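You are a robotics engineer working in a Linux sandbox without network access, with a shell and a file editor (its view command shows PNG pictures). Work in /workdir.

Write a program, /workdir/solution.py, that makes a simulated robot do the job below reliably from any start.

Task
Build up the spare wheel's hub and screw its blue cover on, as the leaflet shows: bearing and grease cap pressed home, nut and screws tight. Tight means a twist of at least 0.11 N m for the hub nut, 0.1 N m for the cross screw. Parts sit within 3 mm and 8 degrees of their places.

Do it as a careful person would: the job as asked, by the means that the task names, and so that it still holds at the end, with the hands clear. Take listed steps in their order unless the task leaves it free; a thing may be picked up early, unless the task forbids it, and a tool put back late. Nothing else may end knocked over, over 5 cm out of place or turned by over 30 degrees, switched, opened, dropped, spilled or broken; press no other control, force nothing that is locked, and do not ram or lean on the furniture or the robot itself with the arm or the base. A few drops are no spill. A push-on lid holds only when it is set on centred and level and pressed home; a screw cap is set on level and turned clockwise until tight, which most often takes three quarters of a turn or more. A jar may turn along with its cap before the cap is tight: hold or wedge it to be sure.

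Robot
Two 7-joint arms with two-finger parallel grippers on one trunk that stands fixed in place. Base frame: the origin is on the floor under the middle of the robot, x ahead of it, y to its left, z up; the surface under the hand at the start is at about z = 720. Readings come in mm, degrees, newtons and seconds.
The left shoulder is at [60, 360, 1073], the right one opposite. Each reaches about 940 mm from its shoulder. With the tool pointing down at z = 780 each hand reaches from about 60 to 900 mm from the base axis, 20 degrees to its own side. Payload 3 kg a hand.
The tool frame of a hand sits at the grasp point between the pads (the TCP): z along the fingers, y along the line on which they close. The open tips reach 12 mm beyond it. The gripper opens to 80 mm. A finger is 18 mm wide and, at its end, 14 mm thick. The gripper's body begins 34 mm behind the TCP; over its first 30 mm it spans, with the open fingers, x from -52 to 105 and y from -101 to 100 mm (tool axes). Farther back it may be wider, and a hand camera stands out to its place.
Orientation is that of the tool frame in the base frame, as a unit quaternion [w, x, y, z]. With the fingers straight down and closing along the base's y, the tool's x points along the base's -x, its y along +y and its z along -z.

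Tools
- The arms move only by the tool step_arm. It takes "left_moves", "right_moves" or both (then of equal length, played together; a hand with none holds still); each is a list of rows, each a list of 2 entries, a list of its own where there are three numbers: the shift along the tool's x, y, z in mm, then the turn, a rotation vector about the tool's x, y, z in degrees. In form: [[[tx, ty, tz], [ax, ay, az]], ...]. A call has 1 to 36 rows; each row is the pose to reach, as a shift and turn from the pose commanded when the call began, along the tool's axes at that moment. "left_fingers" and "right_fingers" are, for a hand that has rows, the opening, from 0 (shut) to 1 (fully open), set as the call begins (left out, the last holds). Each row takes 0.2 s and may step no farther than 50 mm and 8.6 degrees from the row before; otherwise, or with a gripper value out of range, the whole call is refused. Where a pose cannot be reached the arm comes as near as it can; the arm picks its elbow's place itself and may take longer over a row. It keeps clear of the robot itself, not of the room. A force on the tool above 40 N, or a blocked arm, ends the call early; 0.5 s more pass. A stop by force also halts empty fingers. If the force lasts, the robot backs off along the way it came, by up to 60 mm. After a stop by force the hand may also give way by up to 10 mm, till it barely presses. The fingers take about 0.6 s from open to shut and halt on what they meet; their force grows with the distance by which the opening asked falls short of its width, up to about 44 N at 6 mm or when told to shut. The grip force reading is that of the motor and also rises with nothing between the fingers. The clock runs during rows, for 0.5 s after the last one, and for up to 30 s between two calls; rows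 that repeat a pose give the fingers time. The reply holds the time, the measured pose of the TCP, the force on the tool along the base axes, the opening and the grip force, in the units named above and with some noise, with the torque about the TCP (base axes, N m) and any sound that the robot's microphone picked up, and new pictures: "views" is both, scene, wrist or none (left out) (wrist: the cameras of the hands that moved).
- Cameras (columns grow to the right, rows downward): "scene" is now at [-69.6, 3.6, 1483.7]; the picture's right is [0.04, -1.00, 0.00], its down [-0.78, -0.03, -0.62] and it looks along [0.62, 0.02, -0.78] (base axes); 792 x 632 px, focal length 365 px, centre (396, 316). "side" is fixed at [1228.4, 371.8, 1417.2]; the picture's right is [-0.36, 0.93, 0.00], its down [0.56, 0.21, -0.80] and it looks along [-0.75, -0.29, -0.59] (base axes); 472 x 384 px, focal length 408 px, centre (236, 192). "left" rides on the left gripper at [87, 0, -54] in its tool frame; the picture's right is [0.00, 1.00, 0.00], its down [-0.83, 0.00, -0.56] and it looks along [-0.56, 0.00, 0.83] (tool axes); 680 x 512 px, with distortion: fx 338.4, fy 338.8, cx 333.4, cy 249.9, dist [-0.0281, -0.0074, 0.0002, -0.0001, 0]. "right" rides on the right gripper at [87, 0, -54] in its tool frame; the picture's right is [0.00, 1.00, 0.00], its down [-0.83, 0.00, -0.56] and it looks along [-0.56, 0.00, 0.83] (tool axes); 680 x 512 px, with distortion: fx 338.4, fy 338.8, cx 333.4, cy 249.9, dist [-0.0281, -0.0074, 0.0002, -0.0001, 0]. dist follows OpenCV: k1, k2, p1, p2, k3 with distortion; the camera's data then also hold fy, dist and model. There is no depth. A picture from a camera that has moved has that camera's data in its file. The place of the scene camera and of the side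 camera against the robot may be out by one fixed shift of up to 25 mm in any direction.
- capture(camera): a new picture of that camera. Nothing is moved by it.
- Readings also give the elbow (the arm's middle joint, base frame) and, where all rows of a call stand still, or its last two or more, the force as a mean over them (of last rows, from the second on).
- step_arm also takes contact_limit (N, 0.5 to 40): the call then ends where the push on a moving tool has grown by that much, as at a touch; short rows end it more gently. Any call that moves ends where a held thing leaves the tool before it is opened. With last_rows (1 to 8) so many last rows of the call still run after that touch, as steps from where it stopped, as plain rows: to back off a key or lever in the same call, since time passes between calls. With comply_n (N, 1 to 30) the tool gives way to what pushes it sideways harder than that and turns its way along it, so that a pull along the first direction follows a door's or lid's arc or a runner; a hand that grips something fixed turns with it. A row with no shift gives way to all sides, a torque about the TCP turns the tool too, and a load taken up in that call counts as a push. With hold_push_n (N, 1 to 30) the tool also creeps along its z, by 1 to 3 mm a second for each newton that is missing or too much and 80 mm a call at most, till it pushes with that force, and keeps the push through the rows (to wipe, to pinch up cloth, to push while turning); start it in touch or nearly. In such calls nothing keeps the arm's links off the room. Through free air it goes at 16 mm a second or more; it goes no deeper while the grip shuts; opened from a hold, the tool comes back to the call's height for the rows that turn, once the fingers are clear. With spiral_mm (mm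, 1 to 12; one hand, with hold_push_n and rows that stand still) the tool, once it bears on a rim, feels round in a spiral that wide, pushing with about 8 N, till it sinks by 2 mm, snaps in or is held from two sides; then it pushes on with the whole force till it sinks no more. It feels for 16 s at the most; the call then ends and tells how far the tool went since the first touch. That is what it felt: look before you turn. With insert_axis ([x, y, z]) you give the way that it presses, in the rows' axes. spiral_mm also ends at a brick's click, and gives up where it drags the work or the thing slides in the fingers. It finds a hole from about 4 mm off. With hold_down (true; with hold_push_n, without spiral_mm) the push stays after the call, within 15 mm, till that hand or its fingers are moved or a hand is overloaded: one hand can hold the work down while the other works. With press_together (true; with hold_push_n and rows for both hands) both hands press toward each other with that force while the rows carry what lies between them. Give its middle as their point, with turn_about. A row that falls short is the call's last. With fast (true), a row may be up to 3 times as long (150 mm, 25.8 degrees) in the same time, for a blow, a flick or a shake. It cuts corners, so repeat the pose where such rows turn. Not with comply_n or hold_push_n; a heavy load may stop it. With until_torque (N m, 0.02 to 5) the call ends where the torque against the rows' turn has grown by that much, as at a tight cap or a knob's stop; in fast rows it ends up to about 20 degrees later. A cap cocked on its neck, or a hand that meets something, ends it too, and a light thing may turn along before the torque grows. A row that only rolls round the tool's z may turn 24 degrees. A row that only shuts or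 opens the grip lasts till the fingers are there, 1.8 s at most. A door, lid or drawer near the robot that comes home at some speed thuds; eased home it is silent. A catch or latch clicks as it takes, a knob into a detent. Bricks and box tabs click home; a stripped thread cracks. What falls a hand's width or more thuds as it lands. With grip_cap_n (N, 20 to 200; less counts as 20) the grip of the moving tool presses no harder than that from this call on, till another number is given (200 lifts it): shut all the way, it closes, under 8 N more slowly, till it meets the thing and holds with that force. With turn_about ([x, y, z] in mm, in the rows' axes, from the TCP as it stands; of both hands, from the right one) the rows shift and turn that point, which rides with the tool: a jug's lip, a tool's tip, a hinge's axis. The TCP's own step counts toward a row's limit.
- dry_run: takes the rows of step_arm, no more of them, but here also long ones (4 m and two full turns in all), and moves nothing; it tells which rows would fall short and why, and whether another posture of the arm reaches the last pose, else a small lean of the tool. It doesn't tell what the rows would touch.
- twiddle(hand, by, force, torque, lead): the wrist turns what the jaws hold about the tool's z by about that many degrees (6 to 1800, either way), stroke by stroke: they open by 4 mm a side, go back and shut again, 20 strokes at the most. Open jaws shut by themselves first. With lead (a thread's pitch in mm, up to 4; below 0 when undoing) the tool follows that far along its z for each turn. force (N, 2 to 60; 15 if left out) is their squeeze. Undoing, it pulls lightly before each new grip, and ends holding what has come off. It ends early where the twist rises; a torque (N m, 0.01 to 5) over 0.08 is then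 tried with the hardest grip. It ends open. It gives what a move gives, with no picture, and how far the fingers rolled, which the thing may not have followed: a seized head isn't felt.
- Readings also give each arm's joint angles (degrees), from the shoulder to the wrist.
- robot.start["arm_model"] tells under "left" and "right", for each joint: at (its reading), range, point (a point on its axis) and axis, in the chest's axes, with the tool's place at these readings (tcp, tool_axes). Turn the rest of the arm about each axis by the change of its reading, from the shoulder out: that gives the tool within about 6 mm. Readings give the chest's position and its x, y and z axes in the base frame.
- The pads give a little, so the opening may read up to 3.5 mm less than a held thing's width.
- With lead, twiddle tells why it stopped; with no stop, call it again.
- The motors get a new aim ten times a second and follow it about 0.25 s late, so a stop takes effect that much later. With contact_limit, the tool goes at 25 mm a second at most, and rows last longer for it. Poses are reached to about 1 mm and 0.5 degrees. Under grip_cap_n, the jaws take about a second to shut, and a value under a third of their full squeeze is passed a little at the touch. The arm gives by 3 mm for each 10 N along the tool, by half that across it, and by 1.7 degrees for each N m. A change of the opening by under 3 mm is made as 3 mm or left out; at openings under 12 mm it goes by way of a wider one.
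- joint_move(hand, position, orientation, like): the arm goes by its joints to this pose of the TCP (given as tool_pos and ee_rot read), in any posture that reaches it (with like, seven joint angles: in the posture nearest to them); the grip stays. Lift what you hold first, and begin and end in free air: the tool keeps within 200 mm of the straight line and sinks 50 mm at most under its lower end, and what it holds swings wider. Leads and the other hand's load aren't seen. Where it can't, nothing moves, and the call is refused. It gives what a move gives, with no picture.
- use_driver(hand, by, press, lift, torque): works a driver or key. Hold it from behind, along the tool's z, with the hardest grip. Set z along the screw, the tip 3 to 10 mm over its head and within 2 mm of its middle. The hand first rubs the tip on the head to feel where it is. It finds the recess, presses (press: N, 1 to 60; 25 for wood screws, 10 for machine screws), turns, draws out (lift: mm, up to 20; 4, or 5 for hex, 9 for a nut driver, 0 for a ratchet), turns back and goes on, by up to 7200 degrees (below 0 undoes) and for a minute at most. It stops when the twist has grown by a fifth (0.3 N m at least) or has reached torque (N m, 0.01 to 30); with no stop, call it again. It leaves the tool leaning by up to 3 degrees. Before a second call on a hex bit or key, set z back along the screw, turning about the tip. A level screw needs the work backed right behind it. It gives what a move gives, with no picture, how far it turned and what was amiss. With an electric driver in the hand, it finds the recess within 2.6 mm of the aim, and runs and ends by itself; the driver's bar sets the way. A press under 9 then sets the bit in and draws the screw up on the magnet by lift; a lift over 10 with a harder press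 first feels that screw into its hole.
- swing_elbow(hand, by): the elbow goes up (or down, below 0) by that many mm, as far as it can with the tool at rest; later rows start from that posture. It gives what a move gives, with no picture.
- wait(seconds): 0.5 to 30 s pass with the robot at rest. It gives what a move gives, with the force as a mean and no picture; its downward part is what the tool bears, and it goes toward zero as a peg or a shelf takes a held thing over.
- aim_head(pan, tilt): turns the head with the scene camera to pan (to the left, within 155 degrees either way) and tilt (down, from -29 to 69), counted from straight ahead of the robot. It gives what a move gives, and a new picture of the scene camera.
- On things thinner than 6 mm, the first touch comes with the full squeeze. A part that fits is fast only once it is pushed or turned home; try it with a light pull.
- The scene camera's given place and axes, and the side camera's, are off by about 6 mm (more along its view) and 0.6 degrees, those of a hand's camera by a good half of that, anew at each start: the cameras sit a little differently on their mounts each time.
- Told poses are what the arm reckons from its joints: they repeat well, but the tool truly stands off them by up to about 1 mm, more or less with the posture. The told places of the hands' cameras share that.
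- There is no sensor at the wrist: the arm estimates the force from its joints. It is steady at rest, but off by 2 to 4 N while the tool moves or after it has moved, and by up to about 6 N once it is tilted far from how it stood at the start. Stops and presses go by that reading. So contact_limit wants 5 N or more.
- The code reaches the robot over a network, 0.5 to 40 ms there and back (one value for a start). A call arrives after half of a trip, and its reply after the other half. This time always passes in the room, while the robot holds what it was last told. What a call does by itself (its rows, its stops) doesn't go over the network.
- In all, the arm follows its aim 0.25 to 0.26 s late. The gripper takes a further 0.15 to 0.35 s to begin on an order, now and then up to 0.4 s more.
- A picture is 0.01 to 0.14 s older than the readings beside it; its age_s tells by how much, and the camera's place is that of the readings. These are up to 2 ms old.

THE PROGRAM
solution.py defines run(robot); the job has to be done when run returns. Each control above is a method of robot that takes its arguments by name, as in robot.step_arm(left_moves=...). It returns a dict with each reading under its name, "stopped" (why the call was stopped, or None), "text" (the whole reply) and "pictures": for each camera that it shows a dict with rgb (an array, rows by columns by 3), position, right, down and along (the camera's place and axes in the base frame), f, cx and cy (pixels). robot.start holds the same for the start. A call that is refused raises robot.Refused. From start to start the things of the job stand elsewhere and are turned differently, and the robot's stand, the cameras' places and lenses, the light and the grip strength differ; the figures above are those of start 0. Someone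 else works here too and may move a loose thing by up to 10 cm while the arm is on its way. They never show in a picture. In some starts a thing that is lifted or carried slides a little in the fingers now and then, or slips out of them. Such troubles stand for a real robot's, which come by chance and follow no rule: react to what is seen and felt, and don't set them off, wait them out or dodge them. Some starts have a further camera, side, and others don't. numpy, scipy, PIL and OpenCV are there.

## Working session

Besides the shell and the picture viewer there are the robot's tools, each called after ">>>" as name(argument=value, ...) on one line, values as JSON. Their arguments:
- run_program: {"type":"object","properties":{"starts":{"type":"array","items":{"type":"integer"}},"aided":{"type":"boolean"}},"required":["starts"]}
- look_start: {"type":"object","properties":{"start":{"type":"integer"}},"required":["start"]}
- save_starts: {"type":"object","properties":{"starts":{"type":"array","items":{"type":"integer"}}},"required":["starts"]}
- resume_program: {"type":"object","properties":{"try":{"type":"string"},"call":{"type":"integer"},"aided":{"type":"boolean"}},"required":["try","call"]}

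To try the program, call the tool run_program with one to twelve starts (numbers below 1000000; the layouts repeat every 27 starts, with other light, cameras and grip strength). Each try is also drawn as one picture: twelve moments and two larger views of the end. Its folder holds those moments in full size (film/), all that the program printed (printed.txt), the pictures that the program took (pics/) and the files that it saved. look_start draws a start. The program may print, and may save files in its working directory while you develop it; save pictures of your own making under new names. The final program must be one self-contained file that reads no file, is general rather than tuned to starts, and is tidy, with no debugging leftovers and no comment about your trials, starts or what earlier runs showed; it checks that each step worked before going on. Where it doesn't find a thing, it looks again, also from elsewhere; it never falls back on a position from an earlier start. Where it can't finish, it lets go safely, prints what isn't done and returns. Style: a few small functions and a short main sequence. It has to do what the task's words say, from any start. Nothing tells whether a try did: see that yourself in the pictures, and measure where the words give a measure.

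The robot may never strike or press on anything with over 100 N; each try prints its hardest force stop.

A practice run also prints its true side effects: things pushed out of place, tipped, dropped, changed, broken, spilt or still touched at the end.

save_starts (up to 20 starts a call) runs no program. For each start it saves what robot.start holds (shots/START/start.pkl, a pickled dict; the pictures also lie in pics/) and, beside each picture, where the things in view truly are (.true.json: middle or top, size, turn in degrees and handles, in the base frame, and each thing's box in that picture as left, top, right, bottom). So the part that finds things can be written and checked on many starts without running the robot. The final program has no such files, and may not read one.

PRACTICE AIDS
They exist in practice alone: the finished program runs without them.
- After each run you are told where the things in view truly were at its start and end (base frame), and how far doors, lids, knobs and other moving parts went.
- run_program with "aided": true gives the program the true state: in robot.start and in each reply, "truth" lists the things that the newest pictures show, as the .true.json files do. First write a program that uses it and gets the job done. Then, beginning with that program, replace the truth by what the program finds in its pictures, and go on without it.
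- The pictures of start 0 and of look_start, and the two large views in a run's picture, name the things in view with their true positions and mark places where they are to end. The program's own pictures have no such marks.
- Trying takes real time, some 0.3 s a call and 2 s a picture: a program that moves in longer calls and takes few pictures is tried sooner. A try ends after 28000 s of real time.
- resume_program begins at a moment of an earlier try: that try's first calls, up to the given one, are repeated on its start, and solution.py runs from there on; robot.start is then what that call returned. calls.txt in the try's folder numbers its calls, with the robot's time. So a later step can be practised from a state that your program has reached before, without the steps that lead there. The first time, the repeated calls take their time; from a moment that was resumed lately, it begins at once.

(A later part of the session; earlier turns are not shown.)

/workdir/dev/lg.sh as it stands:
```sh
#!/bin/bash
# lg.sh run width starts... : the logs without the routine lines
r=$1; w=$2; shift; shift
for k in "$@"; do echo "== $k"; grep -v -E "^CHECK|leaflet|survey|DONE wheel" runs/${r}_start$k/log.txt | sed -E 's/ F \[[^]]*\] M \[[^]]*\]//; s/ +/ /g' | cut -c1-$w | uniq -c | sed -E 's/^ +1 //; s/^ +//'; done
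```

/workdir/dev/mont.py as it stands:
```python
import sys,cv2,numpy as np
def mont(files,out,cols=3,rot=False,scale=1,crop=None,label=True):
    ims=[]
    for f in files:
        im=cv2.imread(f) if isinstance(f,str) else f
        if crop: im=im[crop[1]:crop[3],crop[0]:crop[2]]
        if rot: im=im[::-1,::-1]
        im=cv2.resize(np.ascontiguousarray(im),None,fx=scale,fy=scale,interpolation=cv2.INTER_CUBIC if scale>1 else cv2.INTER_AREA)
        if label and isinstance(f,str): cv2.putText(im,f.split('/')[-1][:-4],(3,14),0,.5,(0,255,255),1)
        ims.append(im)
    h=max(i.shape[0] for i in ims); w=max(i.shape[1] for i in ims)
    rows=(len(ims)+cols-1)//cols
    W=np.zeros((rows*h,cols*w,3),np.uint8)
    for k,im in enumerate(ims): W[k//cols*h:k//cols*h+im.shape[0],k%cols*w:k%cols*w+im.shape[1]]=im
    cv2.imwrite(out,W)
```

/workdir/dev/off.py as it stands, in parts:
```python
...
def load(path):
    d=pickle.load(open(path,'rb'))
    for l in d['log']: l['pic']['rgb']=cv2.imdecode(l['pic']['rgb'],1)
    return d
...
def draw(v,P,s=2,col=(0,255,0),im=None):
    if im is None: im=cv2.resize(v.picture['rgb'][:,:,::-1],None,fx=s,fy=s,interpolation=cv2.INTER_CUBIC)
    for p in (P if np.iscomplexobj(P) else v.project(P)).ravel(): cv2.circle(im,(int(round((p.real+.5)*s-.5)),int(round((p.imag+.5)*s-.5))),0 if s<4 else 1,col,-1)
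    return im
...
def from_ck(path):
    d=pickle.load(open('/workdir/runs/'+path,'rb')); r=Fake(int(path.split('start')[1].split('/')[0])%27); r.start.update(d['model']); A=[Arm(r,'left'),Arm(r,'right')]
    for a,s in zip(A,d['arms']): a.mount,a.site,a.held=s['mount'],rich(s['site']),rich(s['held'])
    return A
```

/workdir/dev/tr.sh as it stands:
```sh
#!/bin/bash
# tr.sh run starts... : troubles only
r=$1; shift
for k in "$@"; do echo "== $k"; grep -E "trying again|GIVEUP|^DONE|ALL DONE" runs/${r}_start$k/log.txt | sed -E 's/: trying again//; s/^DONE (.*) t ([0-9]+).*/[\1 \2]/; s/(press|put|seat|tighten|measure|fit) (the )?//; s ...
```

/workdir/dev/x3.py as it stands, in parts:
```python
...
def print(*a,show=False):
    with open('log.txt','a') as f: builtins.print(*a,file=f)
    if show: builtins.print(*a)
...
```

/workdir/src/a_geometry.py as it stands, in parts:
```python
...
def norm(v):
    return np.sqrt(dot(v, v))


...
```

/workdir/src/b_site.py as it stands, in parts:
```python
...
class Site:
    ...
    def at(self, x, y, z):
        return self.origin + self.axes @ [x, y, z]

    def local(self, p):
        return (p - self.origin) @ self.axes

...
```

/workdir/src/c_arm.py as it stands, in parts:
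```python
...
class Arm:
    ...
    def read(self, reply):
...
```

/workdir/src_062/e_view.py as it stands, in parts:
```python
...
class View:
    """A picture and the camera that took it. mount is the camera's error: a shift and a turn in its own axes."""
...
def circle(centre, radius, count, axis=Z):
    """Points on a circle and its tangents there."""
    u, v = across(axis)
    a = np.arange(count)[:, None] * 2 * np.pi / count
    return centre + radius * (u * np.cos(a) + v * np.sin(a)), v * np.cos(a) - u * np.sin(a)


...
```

```bash
cd /workdir; dev/tr.sh 063 4 9 35 18 19 20 21 22 23 24 25 26
```

```text
== 4
[draw the hand back 1919];ALL DONE t 1920.5 calls 1169;
== 9
[bush 2 516];the fingers missed the rubber bush;[screw 3 935];a part slipped out;[draw the hand back 1977];ALL DONE t 1977.8 calls 1256;
== 35
[draw the hand back 1843];ALL DONE t 1844.4 calls 1115;
== 18
[bush 1 449];the rubber bush lies elsewhere;[draw the hand back 2076];ALL DONE t 2077.0 calls 1339;
== 19
[run screw 4 down 1409];the left arm found no way;GIVEUP screw 1 the screwdriver is stuck in a screw;
== 20
[spacer 156];the grease cap lies elsewhere;[screw 3 1723];3 the screwdriver lies elsewhere;[draw the hand back 2597];ALL DONE t 2597.7 calls 1665;
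== 21
[bush 3 496];the left arm found no way;a part slipped out;the screwdriver sat askew in the hand;the left arm found no way;[run screw 4 down 1693];a part slipped out;the screwdriver lay badly;[draw the hand back 1988];ALL DONE t 1988.8 calls 1233;
== 22
[wheel 24];a part slipped out;the fingers missed the bearing;[bush 3 718];a part slipped out;[cover 871];a part slipped out;[screw 1 1024];the screw lies elsewhere;[screw 2 1113];a part slipped out;[screw 3 1295];the screw lies elsewhere;the screw could not be brought upright;2 a part slipped out;the screw could not be brought upright;a part slipped out;the screwdriver lay badly;GIVEUP screw 4 in too many calls;
== 23
[screw 2 1107];the screw lies elsewhere;[screw 3 1240];the screw lies elsewhere;[draw the hand back 2022];ALL DONE t 2023.4 calls 1282;
== 24
[grease cap 407];a part slipped out;[draw the hand back 1800];ALL DONE t 1801.4 calls 1085;
== 25
[bearing 113];the spacer lies elsewhere;[bush 3 546];the rubber bush lies elsewhere;[screw 1 686];the left arm found no way;[run screw 4 down 1454];the screwdriver lies elsewhere;[draw the hand back 1702];ALL DONE t 1703.5 calls 1047;
== 26
[spacer 164];a part slipped out;[screw 2 1529];the screwdriver sat askew in the hand;[screw 4 1812];a part slipped out;the fingers missed the screwdriver;[draw the hand back 1924];ALL DONE t 1925.2 calls 1117;
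```

```bash
cd /workdir; grep -v CHECK runs/063_start19/log.txt | sed -n '/DONE run screw 4/,$p' | cut -c1-230; dev/lg.sh 063 140 22 | sed -n '/DONE put screw 3/,$p' | grep -v -E "^(tip|swivel|point|driver mid|POSTURE|grip screwdr|again.*screwdriver|look_for ..screwdriver|[0-9 ]*REFUSED)" | head -40
```

```text
DONE run screw 4 down t 1409.2 [([72.8, 73.1, 817.0], 0, -87.0), ([-74.2, -73.9, 817.0], 0, -159.0), ([-74.2, 73.1, 817.0], 0, 121.0)]
  POSTURE [  13.    2.  -14.  169.   31.   20. -120.] [-13.  -0.  13.   0.  -1.  -0.   1.] None
  again t 1418.8 True screwdriver(-99,311|86|1.50) err [  0.4 -13.4  -2.7]/0 0.71 0.00 [ 0.2 -0.5]
  grip screwdriver sq 1 pitch 9 w 33.5 t 1428.2 [337.9 366.8 751.5] F [-2.5  1.  -1.6] M [ 0.1  -0.2  -0.27] op 33.1 | 
  point down (np.float64(1.2978036185066608), np.float64(52.5))
swivel t 1448.5 [571.5 288.7 952. ] F [ 1.7  3.1 -3.3] M [ 0.22 -0.52 -0.16] op 31.5 | 
the left arm found no way: trying again
  head [ 73.   -73.05 827.  ]
  tip [  4.98   5.66 178.54] 0.02
STOP call 931 the bit has left its recess left [515.3, 32.8, 999.1] [-1.4, 1.4, 5.7] [28.4, 7.3, 7.1, 120.2, 1.1, 53.8, -118.6] _run_module_as_main>_run_code><module>>run>persist>tighten
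driven [  1.6  -11.94  -6.5 ] t 1482.3 [515.3  32.8 999.1] F [-1.4  1.4  5.7] M [ 0.05  0.1  -0.3 ] op 31.4 | turned: 156.0 ; stopped: the bit has left its recess
  back t 1483.3 [514.9  32.7 999. ] F [-2.5  1.6  0.5] M [ 0.09 -0.23 -0.25] op 31.4 | 
  back t 1484.2 [514.9  32.8 999. ] F [-1.7  1.7  2. ] M [ 0.2  -0.06 -0.23] op 31.4 | 
   [([72.8, 73.1, 816.0], 0, -87.0), ([-74.2, -73.9, 816.0], 0, -159.0), ([-74.2, 73.1, 816.0], 0, 121.0), ([72.8, -73.9, 816.0], 0, 108.0)]
  POSTURE [ 45.   1. -10. 125.   0.  54.  74.] [-10.   0.  10.  -0.  -0.   0.   0.] None
  head [ 74.05 -73.03 827.  ]
  tip [ -0.42  -2.14 178.61] 0.11
STOP call 944 the twist has grown left [506.0, 43.6, 1000.4] [-0.6, 1.0, -1.5] [33.9, 3.7, 1.6, 125.3, -0.8, 49.3, 48.9] _run_module_as_main>_run_code><module>>run>persist>tighten
driven [ 0.51 -2.26 -5.13] t 1508.3 [ 506.    43.6 1000.4] F [-0.6  1.  -1.5] M [-0.29 -0.22 -0.26] op 32.1 | turned: 0.0 ; stopped: the twist has grown
  back t 1509.2 [ 506.4   42.6 1000.6] F [-0.9  1.7 -1.7] M [-0.41 -0.23 -0.3 ] op 32.1 | 
  back t 1510.2 [ 506.2   43.3 1000.6] F [-0.7  0.8 -1.4] M [-0.21 -0.05 -0.29] op 32.1 | 
  back t 1511.4 [ 505.9   42.8 1000.6] F [-1.3  1.3  0.5] M [-0.16 -0.05 -0.45] op 31.9 | 
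  back t 1512.3 [ 506.4   42.8 1000.6] F [-2.9  2.4  2.1] M [-0.05  0.16 -0.55] op 31.5 | 
  back t 1513.2 [ 507.1   43.8 1000.7] F [-0.9 -0.1 -2.1] M [-0.41 -0.12 -0.9 ] op 31.4 | 
  back t 1514.2 [ 506.2   43.1 1000.7] F [-2.6  0.9 -0.2] M [-0.1  -0.17 -1.03] op 31.4 | 
  back t 1515.1 [ 505.8   43.  1000.6] F [-3.   1.8  1.5] M [ 0.18  0.01 -0.91] op 31.4 | 
  back t 1516.0 [ 505.5   42.6 1000.6] F [-0.1 -0.3 -5.3] M [ 0.15 -0.3  -0.88] op 31.4 | 
GIVEUP tighten screw 1 the screwdriver is stuck in a screw
DONE put screw 3 in t 1295.8 [([-73.7, 73.3, 822.0], 0, 2.0), ([73.3, 72.3, 822.0], 0, 164.0), ([73.3, -74.7, 822.0], 0, -93.0)]
RAKE [('screw', array([ 69., 205., 741.]), 48)]
look_for ['screw'] [ 90. 213. 734.] []
RAKE []
look_for ['screw'] [275. 466. 721.] []
RAKE []
STOP call 963 stopped in row 8 (left hand): the arm was blocked (forearm on something outside) left [488.1, 332.9, 811.8] [-0.4, -1.2, 0.3] 
look_for ['screw'] [278. 270. 725.] ['screw(375,294|80|1.31) err [301.8 221.9 -97.4]/0']
again t 1481.6 False screw(278,270|80|0.67) err [204.8 198.1 -97.4]/0 0.44 0.00 [-3.1 -2.5]
the screw lies elsewhere: trying again
RAKE [('screw', array([375., 294., 725.]), 80)]
look_for ['screw'] [376. 317. 722.] ['screw(444,103|80|0.87) err [370.9 31.4 -97.4]/0']
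RAKE [('screw', array([444., 104., 725.]), 80)]
RAKE [('screw', array([444., 104., 725.]), 80)]
RAKE [('screw', array([444., 104., 725.]), 80)]
RAKE [('screw', array([444., 104., 725.]), 80)]
RAKE [('screw', array([444., 104., 725.]), 80)]
RAKE [('screw', array([444., 104., 725.]), 80)]
STOP call 1237 stopped in row 8 (left hand): the arm was blocked (forearm on something outside) left [488.7, 331.1, 809.5] [-0.4, 1.1, 1.6] 
RAKE [('screw', array([444., 104., 725.]), 80)]
RAKE [('screw', array([444., 104., 725.]), 80)]
STOP call 1310 stopped in row 8 (left hand): the arm was blocked (forearm on something outside) left [489.2, 333.9, 816.0] [0.5, 0.9, 0.8] [
the screw could not be brought upright: trying again
RAKE [('screw', array([444., 104., 725.]), 80)]
RAKE [('screw', array([444., 104., 725.]), 80)]
STOP call 1392 stopped in row 9 (left hand): the arm was blocked (forearm on something outside) left [488.8, 328.9, 804.4] [-0.8, 0.1, 0.4] 
RAKE [('screw', array([444., 104., 725.]), 80)]
RAKE [('screw', array([444., 104., 725.]), 80)]
RAKE [('screw', array([444., 104., 725.]), 80)]
RAKE [('screw', array([444., 104., 725.]), 80)]
RAKE [('screw', array([444., 104., 725.]), 80)]
STOP call 1576 stopped in row 8 (left hand): the arm was blocked (forearm on something outside) left [488.7, 331.5, 811.1] [0.7, 1.6, 1.7] [
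STOP call 1594 stopped in row 4 (left hand): the held thing left the tool; the commanded pose i left [486.0, 319.1, 795.9] [-0.9, 1.8, 2.0] 
a part slipped out: trying again
STOP call 1613 stopped in row 4 (left hand): the held thing left the tool; the commanded pose i left [489.7, 317.9, 795.4] [-0.8, 0.0, 2.3] 
a part slipped out: trying again
RAKE [('screw', array([444., 104., 725.]), 80)]
RAKE [('screw', array([444., 104., 725.]), 80)]
STOP call 1693 stopped in row 7 (left hand): the arm was blocked (forearm on something outside) left [488.4, 339.8, 825.7] [0.4, 1.6, 1.6] [
RAKE [('screw', array([444., 104., 725.]), 80)]
```

```bash
cd /workdir; grep -h -B2 -A2 "call 963" runs/063_start22/log.txt | cut -c1-330; grep -c "was blocked" runs/06[123]_*/log.txt | grep -v ":0"; grep -h -B1 "  back t" runs/06[123]_*/log.txt | grep -v "^--" | sed -E 's/ t [0-9.]+ \[[^]]*\]//; s/ +/ /g' | cut -c1-130 | head -30; for k in 063_start21 063_start25 062_start15 061_start3; do echo == $k; grep -B2 "found no way: trying" runs/$k/log.txt | sed -E 's/ F \[[^]]*\] M \[[^]]*\]//; s/ +/ /g'| cut -c1-140; done
```

```text
  look_for ['screw'] [275. 466. 721.] []
RAKE []
STOP call 963 stopped in row 8 (left hand): the arm was blocked (forearm on something outside) left [488.1, 332.9, 811.8] [-0.4, -1.2, 0.3] [-43.4, 18.1, 40.3, 149.5, -23.1, 18.4, -72.7] fetch>rake_out>lay_driver_back>lay_driver_down>swivel>follow>rows
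swivel t 1431.0 [488.1 332.9 811.8] F [-0.4 -1.2  0.3] M [-0.01 -0.02 -0.08] op 31.3 | the left forearm leant on something, up to 11 N ; stopped in row 8 (left hand): the arm was blocked (forearm on something outside); the comm
  POSTURE [  9.   1. -12. 152. -26.  26. -84.] [-18.   0.  18.  -0.  -1.   0.   0.] None
runs/063_start22/log.txt:12
driven [-0.79 0.88 -3.35] F [ 2. -1.3 2.9] M [ 0.12 0.47 -0.33] op 32.0 | turned: 51.0 ; stopped: the twist has grown
 back F [ 0.6 -1.3 0.6] M [ 0.16 0.26 -0.18] op 32.0 | 
driven [ 0.2 0.57 -3.84] F [ 1.6 -1.2 0.6] M [ 0.08 0.52 -0.27] op 33.2 | turned: 81.0 ; stopped: the twist has grown
 back F [ 1.6 -1.7 0.4] M [ 0.22 0.35 -0.25] op 33.2 | 
 back F [ 2.3 -1.8 -1.4] M [ 0.18 0.31 -0.24] op 33.2 | 
driven [ 2.18 1.91 -4.11] F [ 4.1 -1.3 -0.4] M [ 0.04 0.36 -0.28] op 33.2 | turned: 137.0 ; stopped: the twist has grown
 back F [ 2.2 -0.6 0.5] M [-0.03 0.45 -0.09] op 33.2 | 
driven [ 0.61 1.23 -3.6 ] F [2.8 0.1 0.2] M [0.19 0.24 0.34] op 32.8 | turned: 68.0 ; stopped: the twist has grown
 back F [2.5 0.5 0. ] M [0.17 0.3 0.18] op 32.8 | 
driven [ 1.6 -11.94 -6.5 ] F [-1.4 1.4 5.7] M [ 0.05 0.1 -0.3 ] op 31.4 | turned: 156.0 ; stopped: the bit has left its recess
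 back F [-2.5 1.6 0.5] M [ 0.09 -0.23 -0.25] op 31.4 | 
 back F [-1.7 1.7 2. ] M [ 0.2 -0.06 -0.23] op 31.4 | 
driven [ 0.51 -2.26 -5.13] F [-0.6 1. -1.5] M [-0.29 -0.22 -0.26] op 32.1 | turned: 0.0 ; stopped: the twist has grown
 back F [-0.9 1.7 -1.7] M [-0.41 -0.23 -0.3 ] op 32.1 | 
 back F [-0.7 0.8 -1.4] M [-0.21 -0.05 -0.29] op 32.1 | 
 back F [-1.3 1.3 0.5] M [-0.16 -0.05 -0.45] op 31.9 | 
 back F [-2.9 2.4 2.1] M [-0.05 0.16 -0.55] op 31.5 | 
 back F [-0.9 -0.1 -2.1] M [-0.41 -0.12 -0.9 ] op 31.4 | 
 back F [-2.6 0.9 -0.2] M [-0.1 -0.17 -1.03] op 31.4 | 
 back F [-3. 1.8 1.5] M [ 0.18 0.01 -0.91] op 31.4 | 
 back F [-0.1 -0.3 -5.3] M [ 0.15 -0.3 -0.88] op 31.4 | 
== 063_start21
REFUSED it found no way there; nothing moved [676. 478. 911.] [ 16. 22. -27. 123. -52. 18. 92.]
swivel t 537.7 [571.6 340. 952.8] op 31.5 | 
the left arm found no way: trying again
--
 point down (np.float64(1.4997947525523732), np.float64(52.5))
swivel t 777.0 [571.4 341.3 954.6] op 31.5 | 
the left arm found no way: trying again
== 063_start25
 again t 766.2 True screw(-5,273|0|1.00) err [-0.5 0.4 0.1]/1 0.94 0.00 [-0.4 -0.2]
 grip screw sq 1 pitch 0 w 10.6 t 773.8 [481.5 341.2 759.4] op 9.5 | 
the left arm found no way: trying again
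== 062_start15
REFUSED it found no way there; nothing moved [677. 427. 910.] [ 22. 22. -27. 123. -50. 21. 96.]
swivel t 1458.7 [571.9 291.3 953.5] op 31.4 | 
the left arm found no way: trying again
== 061_start3
 grip rubber bush sq 1 pitch -12 w 16.0 t 881.8 [781.1 397.1 738.7] op 10.3 | 
 set down rubber bush True [ 96. 342. 749.]
the left arm found no way: trying again
```

```bash
cd /workdir; export OMP_NUM_THREADS=1 OPENBLAS_NUM_THREADS=1; cat > dev/q27.py <<'E'
exec(open('/workdir/dev/off.py').read())
d=load('/workdir/runs/063_start22/data.pkl'); L,R=from_ck('063_start22/ck_15.pkl'); S=L.site; print(S.leaflet)
F=[l for l in d['log'] if l['tag']=='for' and l['n']>60]
def aimed(l): v=View(l['pic'],l['mount'],l['opening']); return v,S.local(v.eye+v.axes[2]*(v.eye[2]-730)/-v.axes[2,2])
ims=[]
for tgt in ((90,213),(278,270),(376,317)):
    k=0
    for l in F:
        v,a=aimed(l)
        if norm(a[:2]-tgt)<(70 if l['opening']<40 else 25) and k<2:
            k+=1; im=draw(v,np.array([circle(S.at(*c),14,24)[0] for c in ((68,201,736),(278,270,725),(375,294,725),(444,103,725))]),1); ims.append(im)
mont(ims,'v/a.png',3,scale=.6)
E
python dev/q27.py
```

```text
(np.float64(-18.0), np.float64(-2.0), 225.0)
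```

View /workdir/v/a.png

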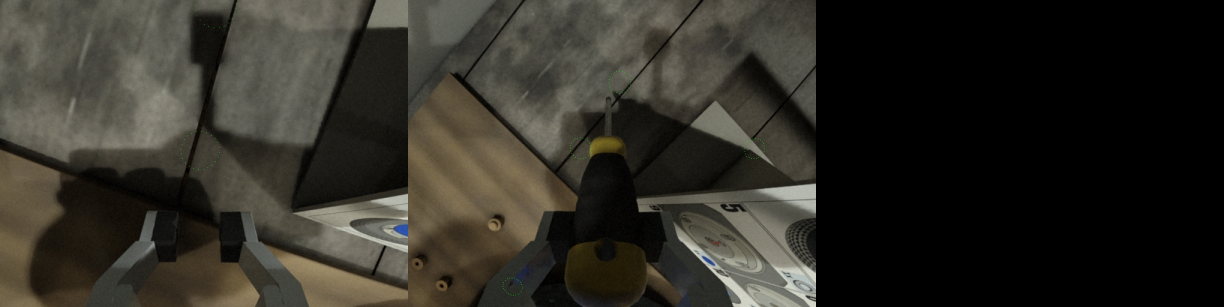

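```bash
cd /workdir; wc -l src/*.py; cat dev/mk.sh; cat src/a_geometry.py src/b_site.py src/c_arm.py
```

```text
   140 src/a_geometry.py
   100 src/b_site.py
   219 src/c_arm.py
   111 src/d_parts.py
   167 src/e_view.py
    66 src/f_wheel.py
   240 src/g_find.py
   132 src/h_grasp.py
   137 src/i_stock.py
   175 src/j_fetch.py
    86 src/k_hub.py
   117 src/l_cover.py
    55 src/m_screws.py
   244 src/n_driver.py
   127 src/o_rake.py
    63 src/y_main.py
    23 src/z_run.py
  2202 total
#!/bin/bash
# mk.sh extra files... : src modules + extras -> solution.py
cd /workdir; cat $(ls src/[a-y]*.py) "$@" > solution.py; python -m py_compile solution.py && wc -l solution.py
"""Builds up the spare wheel's hub and screws its blue cover on. Units: mm, degrees, N, N m."""
import copy
from contextlib import suppress
from heapq import heappop, heappush
from itertools import chain, islice, product

import cv2
import numpy as np
from scipy.spatial.transform import Rotation as Rot

X, Y, Z = np.eye(3)
RANDOM = np.random.default_rng(0)


class GiveUp(Exception):
    """A step cannot be finished."""


class Retry(Exception):
    """A step went wrong in a way that a fresh look and another go may mend."""


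# ---------------------------------------------------------------- geometry

def dot(u, v):
    return np.einsum('...i,...i->...', u, v)


def norm(v):
    return np.sqrt(dot(v, v))


def unit(v):
    return v / (norm(v)[..., None] + 1e-12)


def apply(R, v):
    return np.einsum('...ij,...j->...i', R, v)


def turn(axis, degrees):
    """Rotation matrices about a unit axis."""
    a = np.radians(degrees)[..., None, None]
    K = np.cross(np.eye(3), axis)
    return np.eye(3) + np.sin(a) * K + (1 - np.cos(a)) * (K @ K)


def angle(u, v):
    return np.degrees(np.arccos(np.clip(dot(unit(u), unit(v)), -1, 1)))


def angle_about(axis, u, v):
    """The turn about axis that takes u toward v."""
    return np.degrees(np.arctan2(dot(axis, np.cross(u, v)), dot(u, v) - dot(u, axis) * dot(v, axis)))


def angle_for(axis, u, v, wanted, branch):
    """The turn of u about axis that gives it this dot product with v (nan if there is none)."""
    reach = norm(np.cross(axis, u)) * norm(np.cross(axis, v))
    cosine = (wanted - dot(u, axis) * dot(v, axis)) / (reach + 1e-12)
    return angle_about(axis, u, v) + branch * np.degrees(np.arccos(np.where(np.abs(cosine) <= 1, cosine, np.nan)))


def facing(yaw=0., pitch=0., roll=0.):
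    """Tool axes. At zero the fingers point down with the camera behind them; pitch lowers the camera."""
    return turn(Z, yaw) @ np.diag([-1., 1., -1.]) @ turn(Y, -pitch) @ turn(X, roll)


def frame(x, z):
    """Tool axes with this z, and with x as near to the given one as can be."""
    y = unit(np.cross(z, x))
    return np.c_[np.cross(y, z), y, z]


def across(axis):
    """Two unit vectors square to an axis and to each other."""
    u = unit(np.cross(Y if abs(axis[1]) < .9 else X, axis))
    return u, np.cross(axis, u)


def grid(*ranges):
    """Rows of all combinations of values."""
    return np.stack(np.meshgrid(*ranges, indexing='ij'), -1).reshape(-1, len(ranges)).astype(float)


def cylinder_distance(points, centre, axis, radius, half):
    along = (points - centre) @ axis
    side = np.sqrt(np.maximum(dot(points - centre, points - centre) - along ** 2, 0)) - radius
    end = np.abs(along) - half
    return np.hypot(np.maximum(side, 0), np.maximum(end, 0)) + np.minimum(np.maximum(side, end), 0)


def box_distance(points, low, high):
    out = np.maximum(np.asarray(low) - points, points - high)
    return norm(np.maximum(out, 0)) + np.minimum(np.maximum.reduce(list(np.moveaxis(out, -1, 0))), 0)


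class Chain:
    """Kinematics of one arm."""

    def __init__(self, model, chest, chest_axes):
        self.at = np.array(model['at'])
        self.low, self.high = np.array(model['range']).T
        self.points = chest + np.array(model['point']) @ chest_axes
        self.axes = unit(np.array(model['axis']) @ chest_axes)
        self.tcp = chest + np.array(model['tcp']) @ chest_axes
        self.tool = Rot.from_matrix((np.array(model['tool_axes']) @ chest_axes).T).as_matrix()

    def forward(self, q):
        """For rows of joint angles: the TCP, the tool's axes, and each joint's point and axis."""
        R, shift, points, axes = np.tile(np.eye(3), (len(q), 1, 1)), np.zeros(3), [], []
        for point, axis, change in zip(self.points, self.axes, (q - self.at).T):
            points.append(R @ point + shift)
            axes.append(R @ axis)
            R = R @ turn(axis, change)
            shift = points[-1] - R @ point
        return R @ self.tcp + shift, R @ self.tool, points, axes

    def inverse(self, p, R):
        """Rows of joint angles that reach a pose, one for each sampled angle of the last joint and each branch."""
        a, (shoulder, elbow, wrist, flange) = self.axes, self.points[[0, 3, 5, 6]]
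        last, wrist_branch, shoulder_branch = grid(np.arange(self.low[6], self.high[6], 1.5), (1, -1), (1, -1)).T
        d = np.zeros((7, len(last)))
        d[6] = last - self.at[6]
        hand = R @ self.tool.T
        link = hand @ turn(a[6], -d[6])
        back = shoulder - (p + hand @ (flange - self.tcp) + link @ (wrist - flange))
        upper, lower = shoulder - elbow, wrist - elbow
        span = (upper @ upper + lower @ lower - dot(back, back)) / 2
        d[3] = angle_for(a[3], lower, upper, span, -np.sign(angle_about(a[3], lower, upper)))
        seen, wanted = apply(link.swapaxes(1, 2), back), turn(a[3], -d[3]) @ upper - lower
        d[5] = angle_for(a[5], seen, a[4], wanted @ a[4], wrist_branch)
        d[4] = angle_about(a[4], apply(turn(a[5], d[5]), seen), wanted)
        arm = link @ turn(a[5], -d[5]) @ turn(a[4], -d[4]) @ turn(a[3], -d[3])
        d[1] = angle_for(a[1], a[2], a[0], arm @ a[2] @ a[0], shoulder_branch)
        d[0] = angle_about(a[0], turn(a[1], d[1]) @ a[2], arm @ a[2])
        d[2] = angle_about(a[2], a[1], turn(a[1], -d[1]) @ turn(a[0], -d[0]) @ arm @ a[1])
        middle = (self.low + self.high) / 2
        q = (self.at + d.T - middle + 180) % 360 - 180 + middle
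        return q[((q > self.low) & (q < self.high)).all(1)]


# ---------------------------------------------------------------- the fixture and the hand

TABLE = 720.
BOARD = TABLE + 12
DISC = BOARD + 46                     # the wheel's floor, round the hub
FLANGE = DISC + 45                    # the top of the cover's flange, once it is on
COVER_REST = BOARD + 25.3             # the same, as it lies beside the wheel
# the height of the wheel's top within each radius, bare and with the cover on
TERRACES = ((205., DISC + 47.5), (152., DISC + 46), (133., DISC + 31), (124., DISC + .8), (76., DISC + 5))
DOME = ((152., FLANGE + 1), (80., FLANGE + 8), (65., FLANGE + 13), (45., FLANGE + 15), (23., FLANGE + 30))
TYRE = 217.
BOARD_END, BOARD_SIDE, WALL = 230., 460., 485.
STANDS = [(-5., 274. + 47 * i) for i in range(4)]
POSTS = [(73.5 * sx, 73.5 * sy) for sx, sy in ((1, -1), (-1, 1), (1, 1), (-1, -1))]
PEG = (125., 280.)
CAMERA, SIGHT = np.array([87., 0, -54]), np.array([-.5627, 0, .8266])
TIP = 12.
LEAFLET_LEAN = 31.


def leaflet_foot(y, yaw):
    """The middle of the leaflet's lower edge, if it stands as near to the board as it can."""
    return np.stack([BOARD_END + 10 + 215 * np.abs(np.sin(np.radians(yaw))), y, TABLE + 0 * y], -1)


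class Site:
    """The wheel on its board and what stands round it. Its axes: x away from the robot, y toward the wall."""

    def __init__(self, centre, yaw=0.):
        self.origin, self.yaw, self.axes = centre - DISC * Z, yaw, turn(Z, yaw)
        self.leaflet = (0., 0., 330.)                 # its middle's y, its yaw and its half width
        self.parts, self.fitted, self.wood, self.wheel_before = [], [], None, None
        self.failures, self.raked, self.searches, self.surveys, self.dropped = [], [], {}, 0, False
        self.fittings = [Part(kind, self.at(*place, DISC)) for kind, place in
                         [(HUB, (0, 0)), (VALVE, (0, -105.5)), *((POST, post) for post in POSTS)]]
        self.unfitted = {kind: kind.count for kind in (BEARING, SPACER, SEAL, WASHER, NUT, CAP, BUSH, SCREW, DRIVER)}
        self.cover, self.turned = self.at(15, -365, COVER_REST), {}
        self.driver_home, self.driver_out = None, False

    def missing(self):
        """How many loose parts of each kind are not in the list."""
        return {kind: max(count - sum(part.kind is kind for part in self.parts), 0)
                for kind, count in self.unfitted.items()}

    def in_vain(self, part):
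        """How many grasps have failed where a part is."""
        reach = 15 if self.ground(part.centre) > BOARD else 5
        return sum(norm(grasp.part.centre - part.centre) < reach for grasp in self.failures)

    def at(self, x, y, z):
        return self.origin + self.axes @ [x, y, z]

    def local(self, p):
        return (p - self.origin) @ self.axes

    def ground(self, p):
        """The height of what lies under points."""
        p = self.local(p)
        level, r = np.where((p[..., 0] < BOARD_END) & (p[..., 1] < BOARD_SIDE), BOARD, TABLE), norm(p[..., :2])
        for radius, height in TERRACES[:1] + DOME if self.fitted else TERRACES:
            level = np.where(r < radius, height, level)
        return level

    def floor_distance(self, points):
        p = self.local(points)
        r, z = norm(p[..., :2]), p[..., 2]
        near = [z - TABLE, box_distance(p, (-300, -500, 0), (BOARD_END, BOARD_SIDE, BOARD))]
        near += [np.maximum(r - radius, z - height) for radius, height in TERRACES[-2:]]
        return np.minimum.reduce(near)

    def distance(self, points):
        """How far points are from everything upright that stays where it is."""
        p = self.local(points)
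        r, z = norm(p[..., :2]), p[..., 2]
        tyre = box_distance(np.stack([r, z], -1), (143, 0), (197, DISC + 28)) - 20
        rim = np.minimum(*(box_distance(np.stack([r, z], -1), (inner, 0), (150, DISC + top))
                           for inner, top in ((124, 38), (133, 46))))
        y, yaw, half = self.leaflet
        sheet = (p - leaflet_foot(y, yaw)) @ turn(Z, yaw) @ turn(Y, LEAFLET_LEAN)
        near = [WALL - p[..., 1], tyre, rim, box_distance(sheet, (-5, -half, 0), (150, half, 320))]
        near += [cylinder_distance(p, np.array([x, y, BOARD]), Z, 9, 8) for x, y in STANDS]
        near += [part.distance(points) for part in self.fitted]
        near.append(cylinder_distance(p, np.array([*PEG, BOARD]), Z, 8, 10))
        return np.min(near, axis=0)


FINGER = np.r_[grid(np.linspace(-9, 9, 5), np.linspace(0, 14, 4), (TIP, 6, -1, -9)),
               grid((-10.5, 0, 10.5), (3, 24), (-20, -30))]
BODY = np.r_[grid((-22, 22), np.linspace(-101, 101, 15), (-34,)), grid((0,), np.linspace(-101, 101, 15), (-34,)),
             grid((-32, 32), (-101, -50, 50, 101), (-70, -100)), grid((0,), (-112, 112), (-105,)),
             grid((-52, -38), (-12, 0, 12), (-45, -75)), grid((-66,), (-66, 66), (-115, -150)),
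             grid((45, 62, 80, 96), (-15, 0, 15), (-49,)), grid((109,), (-15, 0, 15), (-69,))]


def hand_points(p, R, opening):
    """For tool poses and openings, single or in rows: points on the fingers and on the hand's body."""
    spread = np.r_[0 * FINGER + Y, 0 * FINGER - Y, 0 * BODY] * np.asarray(opening)[..., None, None] / 2
    return p[..., None, :] + (np.r_[FINGER, FINGER * [1, -1, 1], BODY] + spread) @ R.swapaxes(-1, -2)


# ---------------------------------------------------------------- moving an arm

EASY = 6.                             # a posture that costs less is far from the joints' ends and easy to leave


class Arm:
    """One arm. Every move is reckoned from the pose that was last measured."""

    def __init__(self, robot, side):
        self.robot, self.side, self.site, self.mount = robot, side, None, np.zeros(6)
        start = robot.start
        self.chain = Chain(start['arm_model'][side], np.array(start['chest position']), np.array(start['chest axes']))
        self.other, self.held, self.lost, self.snapped = None, None, None, False
        self.trail = []
        self.read(start)

    def read(self, reply):
        def value(name):
            return np.array(reply[f'{self.side}_{name}'], float)
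        self.reply, self.stopped = reply, reply.get('stopped')
        self.p, self.R = value('tool_pos'), Rot.from_quat(np.roll(value('ee_rot'), -1)).as_matrix()
        self.q, self.force, self.moment = value('joint angles'), value('force'), value('moment')
        self.opening = float(value('opening'))
        self.snapped |= 'snap' in reply.get('text', '')
        if self.held and (self.opening < self.held.least or 'left the tool' in str(self.stopped)):
            self.held, self.lost = None, self.held.carried(self.p, self.R)
            raise Retry('a part slipped out')

    def rows(self, rows, opening=None, **options):
        if opening is not None:
            options[self.side + '_fingers'] = float(np.clip(opening / 80, 0, 1))
        self.read(self.robot.step_arm(**{self.side + '_moves': np.array(rows, float).tolist()}, **options))

    def hold(self, rows=1, **options):
        self.rows(np.zeros((rows, 2, 3)), **options)

    def move(self, p, R=None, step=45., **options):
        """A straight move. Tells whether it ran to its end."""
        R = self.R if R is None else R
        change = np.array([(p - self.p) @ self.R, Rot.from_matrix(self.R.T @ R).as_rotvec(degrees=True)])
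        count = int(np.ceil(max(norm(change[0]) / step, norm(change[1]) / 8.4, 1)))
        self.rows([change * (i + 1) / count for i in range(min(count, 36))], **options)
        if count > 36 and not self.stopped:
            return self.move(p, R, step, **options)
        return not self.stopped

    def follow(self, poses, **options):
        """Goes through poses that lie close together. Tells whether it got to the last."""
        self.rows([[(p - self.p) @ self.R, Rot.from_matrix(self.R.T @ R).as_rotvec(degrees=True)] for p, R in poses],
                  **options)
        return not self.stopped

    def miss(self, p, R, lever):
        """How far the tool is from a pose, with a wrong turn counted at this distance."""
        return norm(p - self.p) + lever * Rot.from_matrix(self.R.T @ R).magnitude()

    def settle(self, p, R, within=.45, lever=0.):
        """Creeps to a pose: the joints stick, so a move may end up to a millimetre off."""
        for _ in range(4):
            if self.miss(p, R, lever) > within and not self.move(self.p + .8 * (p - self.p), R):
                raise Retry(f'the {self.side} hand met something')

    def spin(self, degrees, **options):
        """Rolls the tool about its z as far as the wrist allows. Returns how far it went."""
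        wrist = self.q[6]
        degrees = np.clip(degrees, wrist - self.chain.high[6] + 8, wrist - self.chain.low[6] - 8)
        count = int(abs(degrees) / 23.9) + 1
        self.rows([[np.zeros(3), Z * degrees * min(row / count, 1)] for row in range(1, count + 2)], **options)
        return wrist - self.q[6]

    def link_clearance(self, q):
        p, R, points, axes = self.chain.forward(q)
        outward = axes[5] * (1 if self.side == 'left' else -1)
        balls = [points[3] + 60 * axes[3], points[3] - 60 * axes[3], points[5] + 30 * outward,
                 points[5] - 88 * outward, (points[3] + points[5]) / 2, *(p - back * R[:, :, 2] for back in (150, 225))]
        balls = np.array(balls)
        return np.minimum(self.site.distance(balls), self.site.floor_distance(balls)).min(0) - 57

    def postures(self, p, R):
        """Joint angles that reach a pose clear of the room, the best first, and what they cost."""
        q = self.chain.inverse(p, R)
        margin = np.minimum(q - self.chain.low, self.chain.high - q)
        q, margin = q[margin.min(1) > 4], margin[margin.min(1) > 4]
        if not len(q):
            return q, np.zeros(0)
        clear = self.link_clearance(q)
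        shoulder, _, _, elbow, _, wrist, _ = self.chain.forward(q)[2]
        swing = angle_about(unit(wrist - shoulder), Z, elbow - shoulder)
        cost = ((np.maximum(25 - margin, 0) / 15) ** 2).sum(1) + (np.maximum(50 - clear, 0) / 25) ** 2
        cost += (swing / 30) ** 2 + (q[:, 2] / 45) ** 2 + (q[:, 4] / 80) ** 2 + (q[:, 4] / 100) ** 4
        cost += 3 * np.clip(1 - q[:, 5] / 10, 0, 1)
        order = [i for i in np.argsort(cost) if clear[i] > 12 and abs(swing[i]) < 60 and abs(q[i, 2]) < 75]
        return q[order], cost[order]

    def effort(self, p, R):
        costs = self.postures(p, R)[1]
        return costs[0] if len(costs) else np.inf

    def clearance(self, q):
        """For rows of joint angles: how much room the arm, the hand and its load have."""
        p, R, _, _ = self.chain.forward(q)
        hand = hand_points(p, R, self.opening)
        if self.held:
            hand = np.concatenate([hand, p[:, None] + self.held.load() @ R.swapaxes(1, 2)], 1)
        near = [self.site.distance(hand), self.site.floor_distance(hand) - 25]
        near += [part.distance(hand) for part in self.site.parts + self.site.fittings]
        return np.minimum(np.min(near, axis=(0, 2)), self.link_clearance(q))

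    def way_is_free(self, first, last):
        """Whether the joints can go straight from one posture to another."""
        q = np.linspace(first, last, 24)
        p, near, rise = self.chain.forward(q)[0], self.clearance(q), 2.5 * np.arange(24) - 2
        needed = np.minimum(25, np.minimum(near[0] + rise, near[-1] + rise[::-1]))
        stray = norm(np.cross(p - p[0], unit(p[-1] - p[0]))).max()
        return (near >= needed).all() and stray < 160 and p[:, 2].min() > min(p[0, 2], p[-1, 2]) - 35

    def pose_at(self, q):
        return tuple(value[0] for value in self.chain.forward(q[None])[:2])

    def by_joints(self, q):
        """Tells whether the arm took up the posture."""
        (p, R), last = self.pose_at(q), self.q
        orientation = np.roll(Rot.from_matrix(R).as_quat(), 1).tolist()
        try:
            self.read(self.robot.joint_move(hand=self.side, position=p.tolist(), orientation=orientation,
                                            like=q.tolist()))
        except self.robot.Refused:
            return False
        if self.stopped:
            raise Retry(f'the {self.side} arm was stopped on its way')
        self.trail = self.trail[-2:] + [last]
        return True

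    def detours(self, goal, count):
        """Postures to pass through: recent ones, some high over the work, and some near both ends of the way."""
        yield from self.trail
        for y in (60, 260) if self.side == 'left' else (-260, -60):
            for yaw, z in grid((-140, -70, 0, 70, 140), (900, 1010, 1100)):
                yield from self.postures(self.site.at(40, y, z), facing(yaw))[0][:1]
        for q, other in ((self.q, goal), (goal, self.q)):
            p, R = self.pose_at(q)
            near = [(p + rise * Z - back * Y, R, q) for rise, back in ((40, 0), (90, 40), (170, 130))]
            for share in RANDOM.uniform(0, 1, count):
                lean = Rot.from_rotvec(RANDOM.normal(0, (15, 15, 40)) * share, degrees=True).as_matrix()
                shift = RANDOM.uniform((-80, -200, 0), (200, 40, 160)) * share + 15 * Z
                near.append((p + shift, lean @ R, q + share * RANDOM.uniform() * (other - q)))
            for p, R, like in near:
                yield from sorted(self.postures(p, R)[0], key=lambda option: norm(option - like))[:1]

    def route(self, goals, barred, count):
        """The shortest free chain of postures to one of the goals, without the barred moves; None if there is none."""
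        def free(first, last):
            return not any(norm(first - a) + norm(last - b) < 8 for a, b in barred) and self.way_is_free(first, last)
        if free(self.q, goals[0]):
            return goals[:1]
        stops = np.array([*self.detours(goals[0], count)])
        nodes, heap, reached = [*goals, self.q, *stops[self.clearance(stops) > 12]], [(0, [len(goals)])], set()
        heights = np.maximum(self.chain.forward(np.array(nodes))[0][:, 2] - 880, 0) * (self.held is not None)
        while heap:
            cost, path = heappop(heap)
            last = path[-1]
            if last in reached or len(path) > 1 and not free(nodes[path[-2]], nodes[last]):
                continue
            if last < len(goals):
                return [nodes[i] for i in path[1:]]
            reached.add(last)
            for i in set(range(len(nodes))) - reached:
                length = np.abs(nodes[i] - nodes[last]).max()
                length += length ** 2 * len(barred) / 200 + (40 * i if i < len(goals) else 0)
                heappush(heap, (cost + 40 + length + heights[i] / 3, path + [i]))

    def travel(self, p, R, tries=3):
        """Goes through free air to a pose, in a good posture. Tells whether it got there."""
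        if self.site.distance(hand_points(p, R, self.opening)).min() < 1:
            return False
        goals, barred, count = self.postures(p, R)[0][:31:6], [], 0
        while len(goals) and len(barred) < 10 * tries and count < 15 * tries:
            route = self.route(goals, barred, count)
            if route is None:
                count += 15
                continue
            refused = next((q for q in route if not self.by_joints(q)), None)
            if refused is None:
                return True
            barred.append((self.q, refused))
            count = max(count, 15 * (len(barred) > 2))
        return False

    def look(self):
        return View(self.robot.capture(camera=self.side)['pictures'][self.side], self.mount, self.opening)

    def look_at(self, target, distance, choices):
        """A picture of a point, with the first of these tool orientations that is easy or in reach; else None."""
        load = self.held.load() if self.held else np.zeros((1, 3))
        aim = np.array([25, 0, load[:, 2].max() + 45]) if self.held else CAMERA + SIGHT * distance
        for R in sorted(choices, key=lambda R: self.effort(target - R @ aim, R) > EASY):
            p = target - R @ aim
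            clear = [*room(self.site, p, R, self.opening, self.site.parts), self.site.distance(p + load @ R.T).min()]
            if min(clear) > 12 and self.travel(p, R, tries=2):
                view = self.look()
                view.target = target
                return view.without([self.held.carried(self.p, self.R)] if self.held else [])

    def go(self, p, R):
        if not self.travel(p, R):
            raise Retry(f'the {self.side} arm found no way')

    def feel(self, p, step=2., force=6.):
        """A slow move that ends at a touch. Tells whether there was one."""
        return not self.move(p, step=step, contact_limit=force)

    def grip(self, force=200):
        self.hold(3, opening=0, grip_cap_n=force)

    def release(self, opening):
        self.held = None
        self.hold(3, opening=opening)
```

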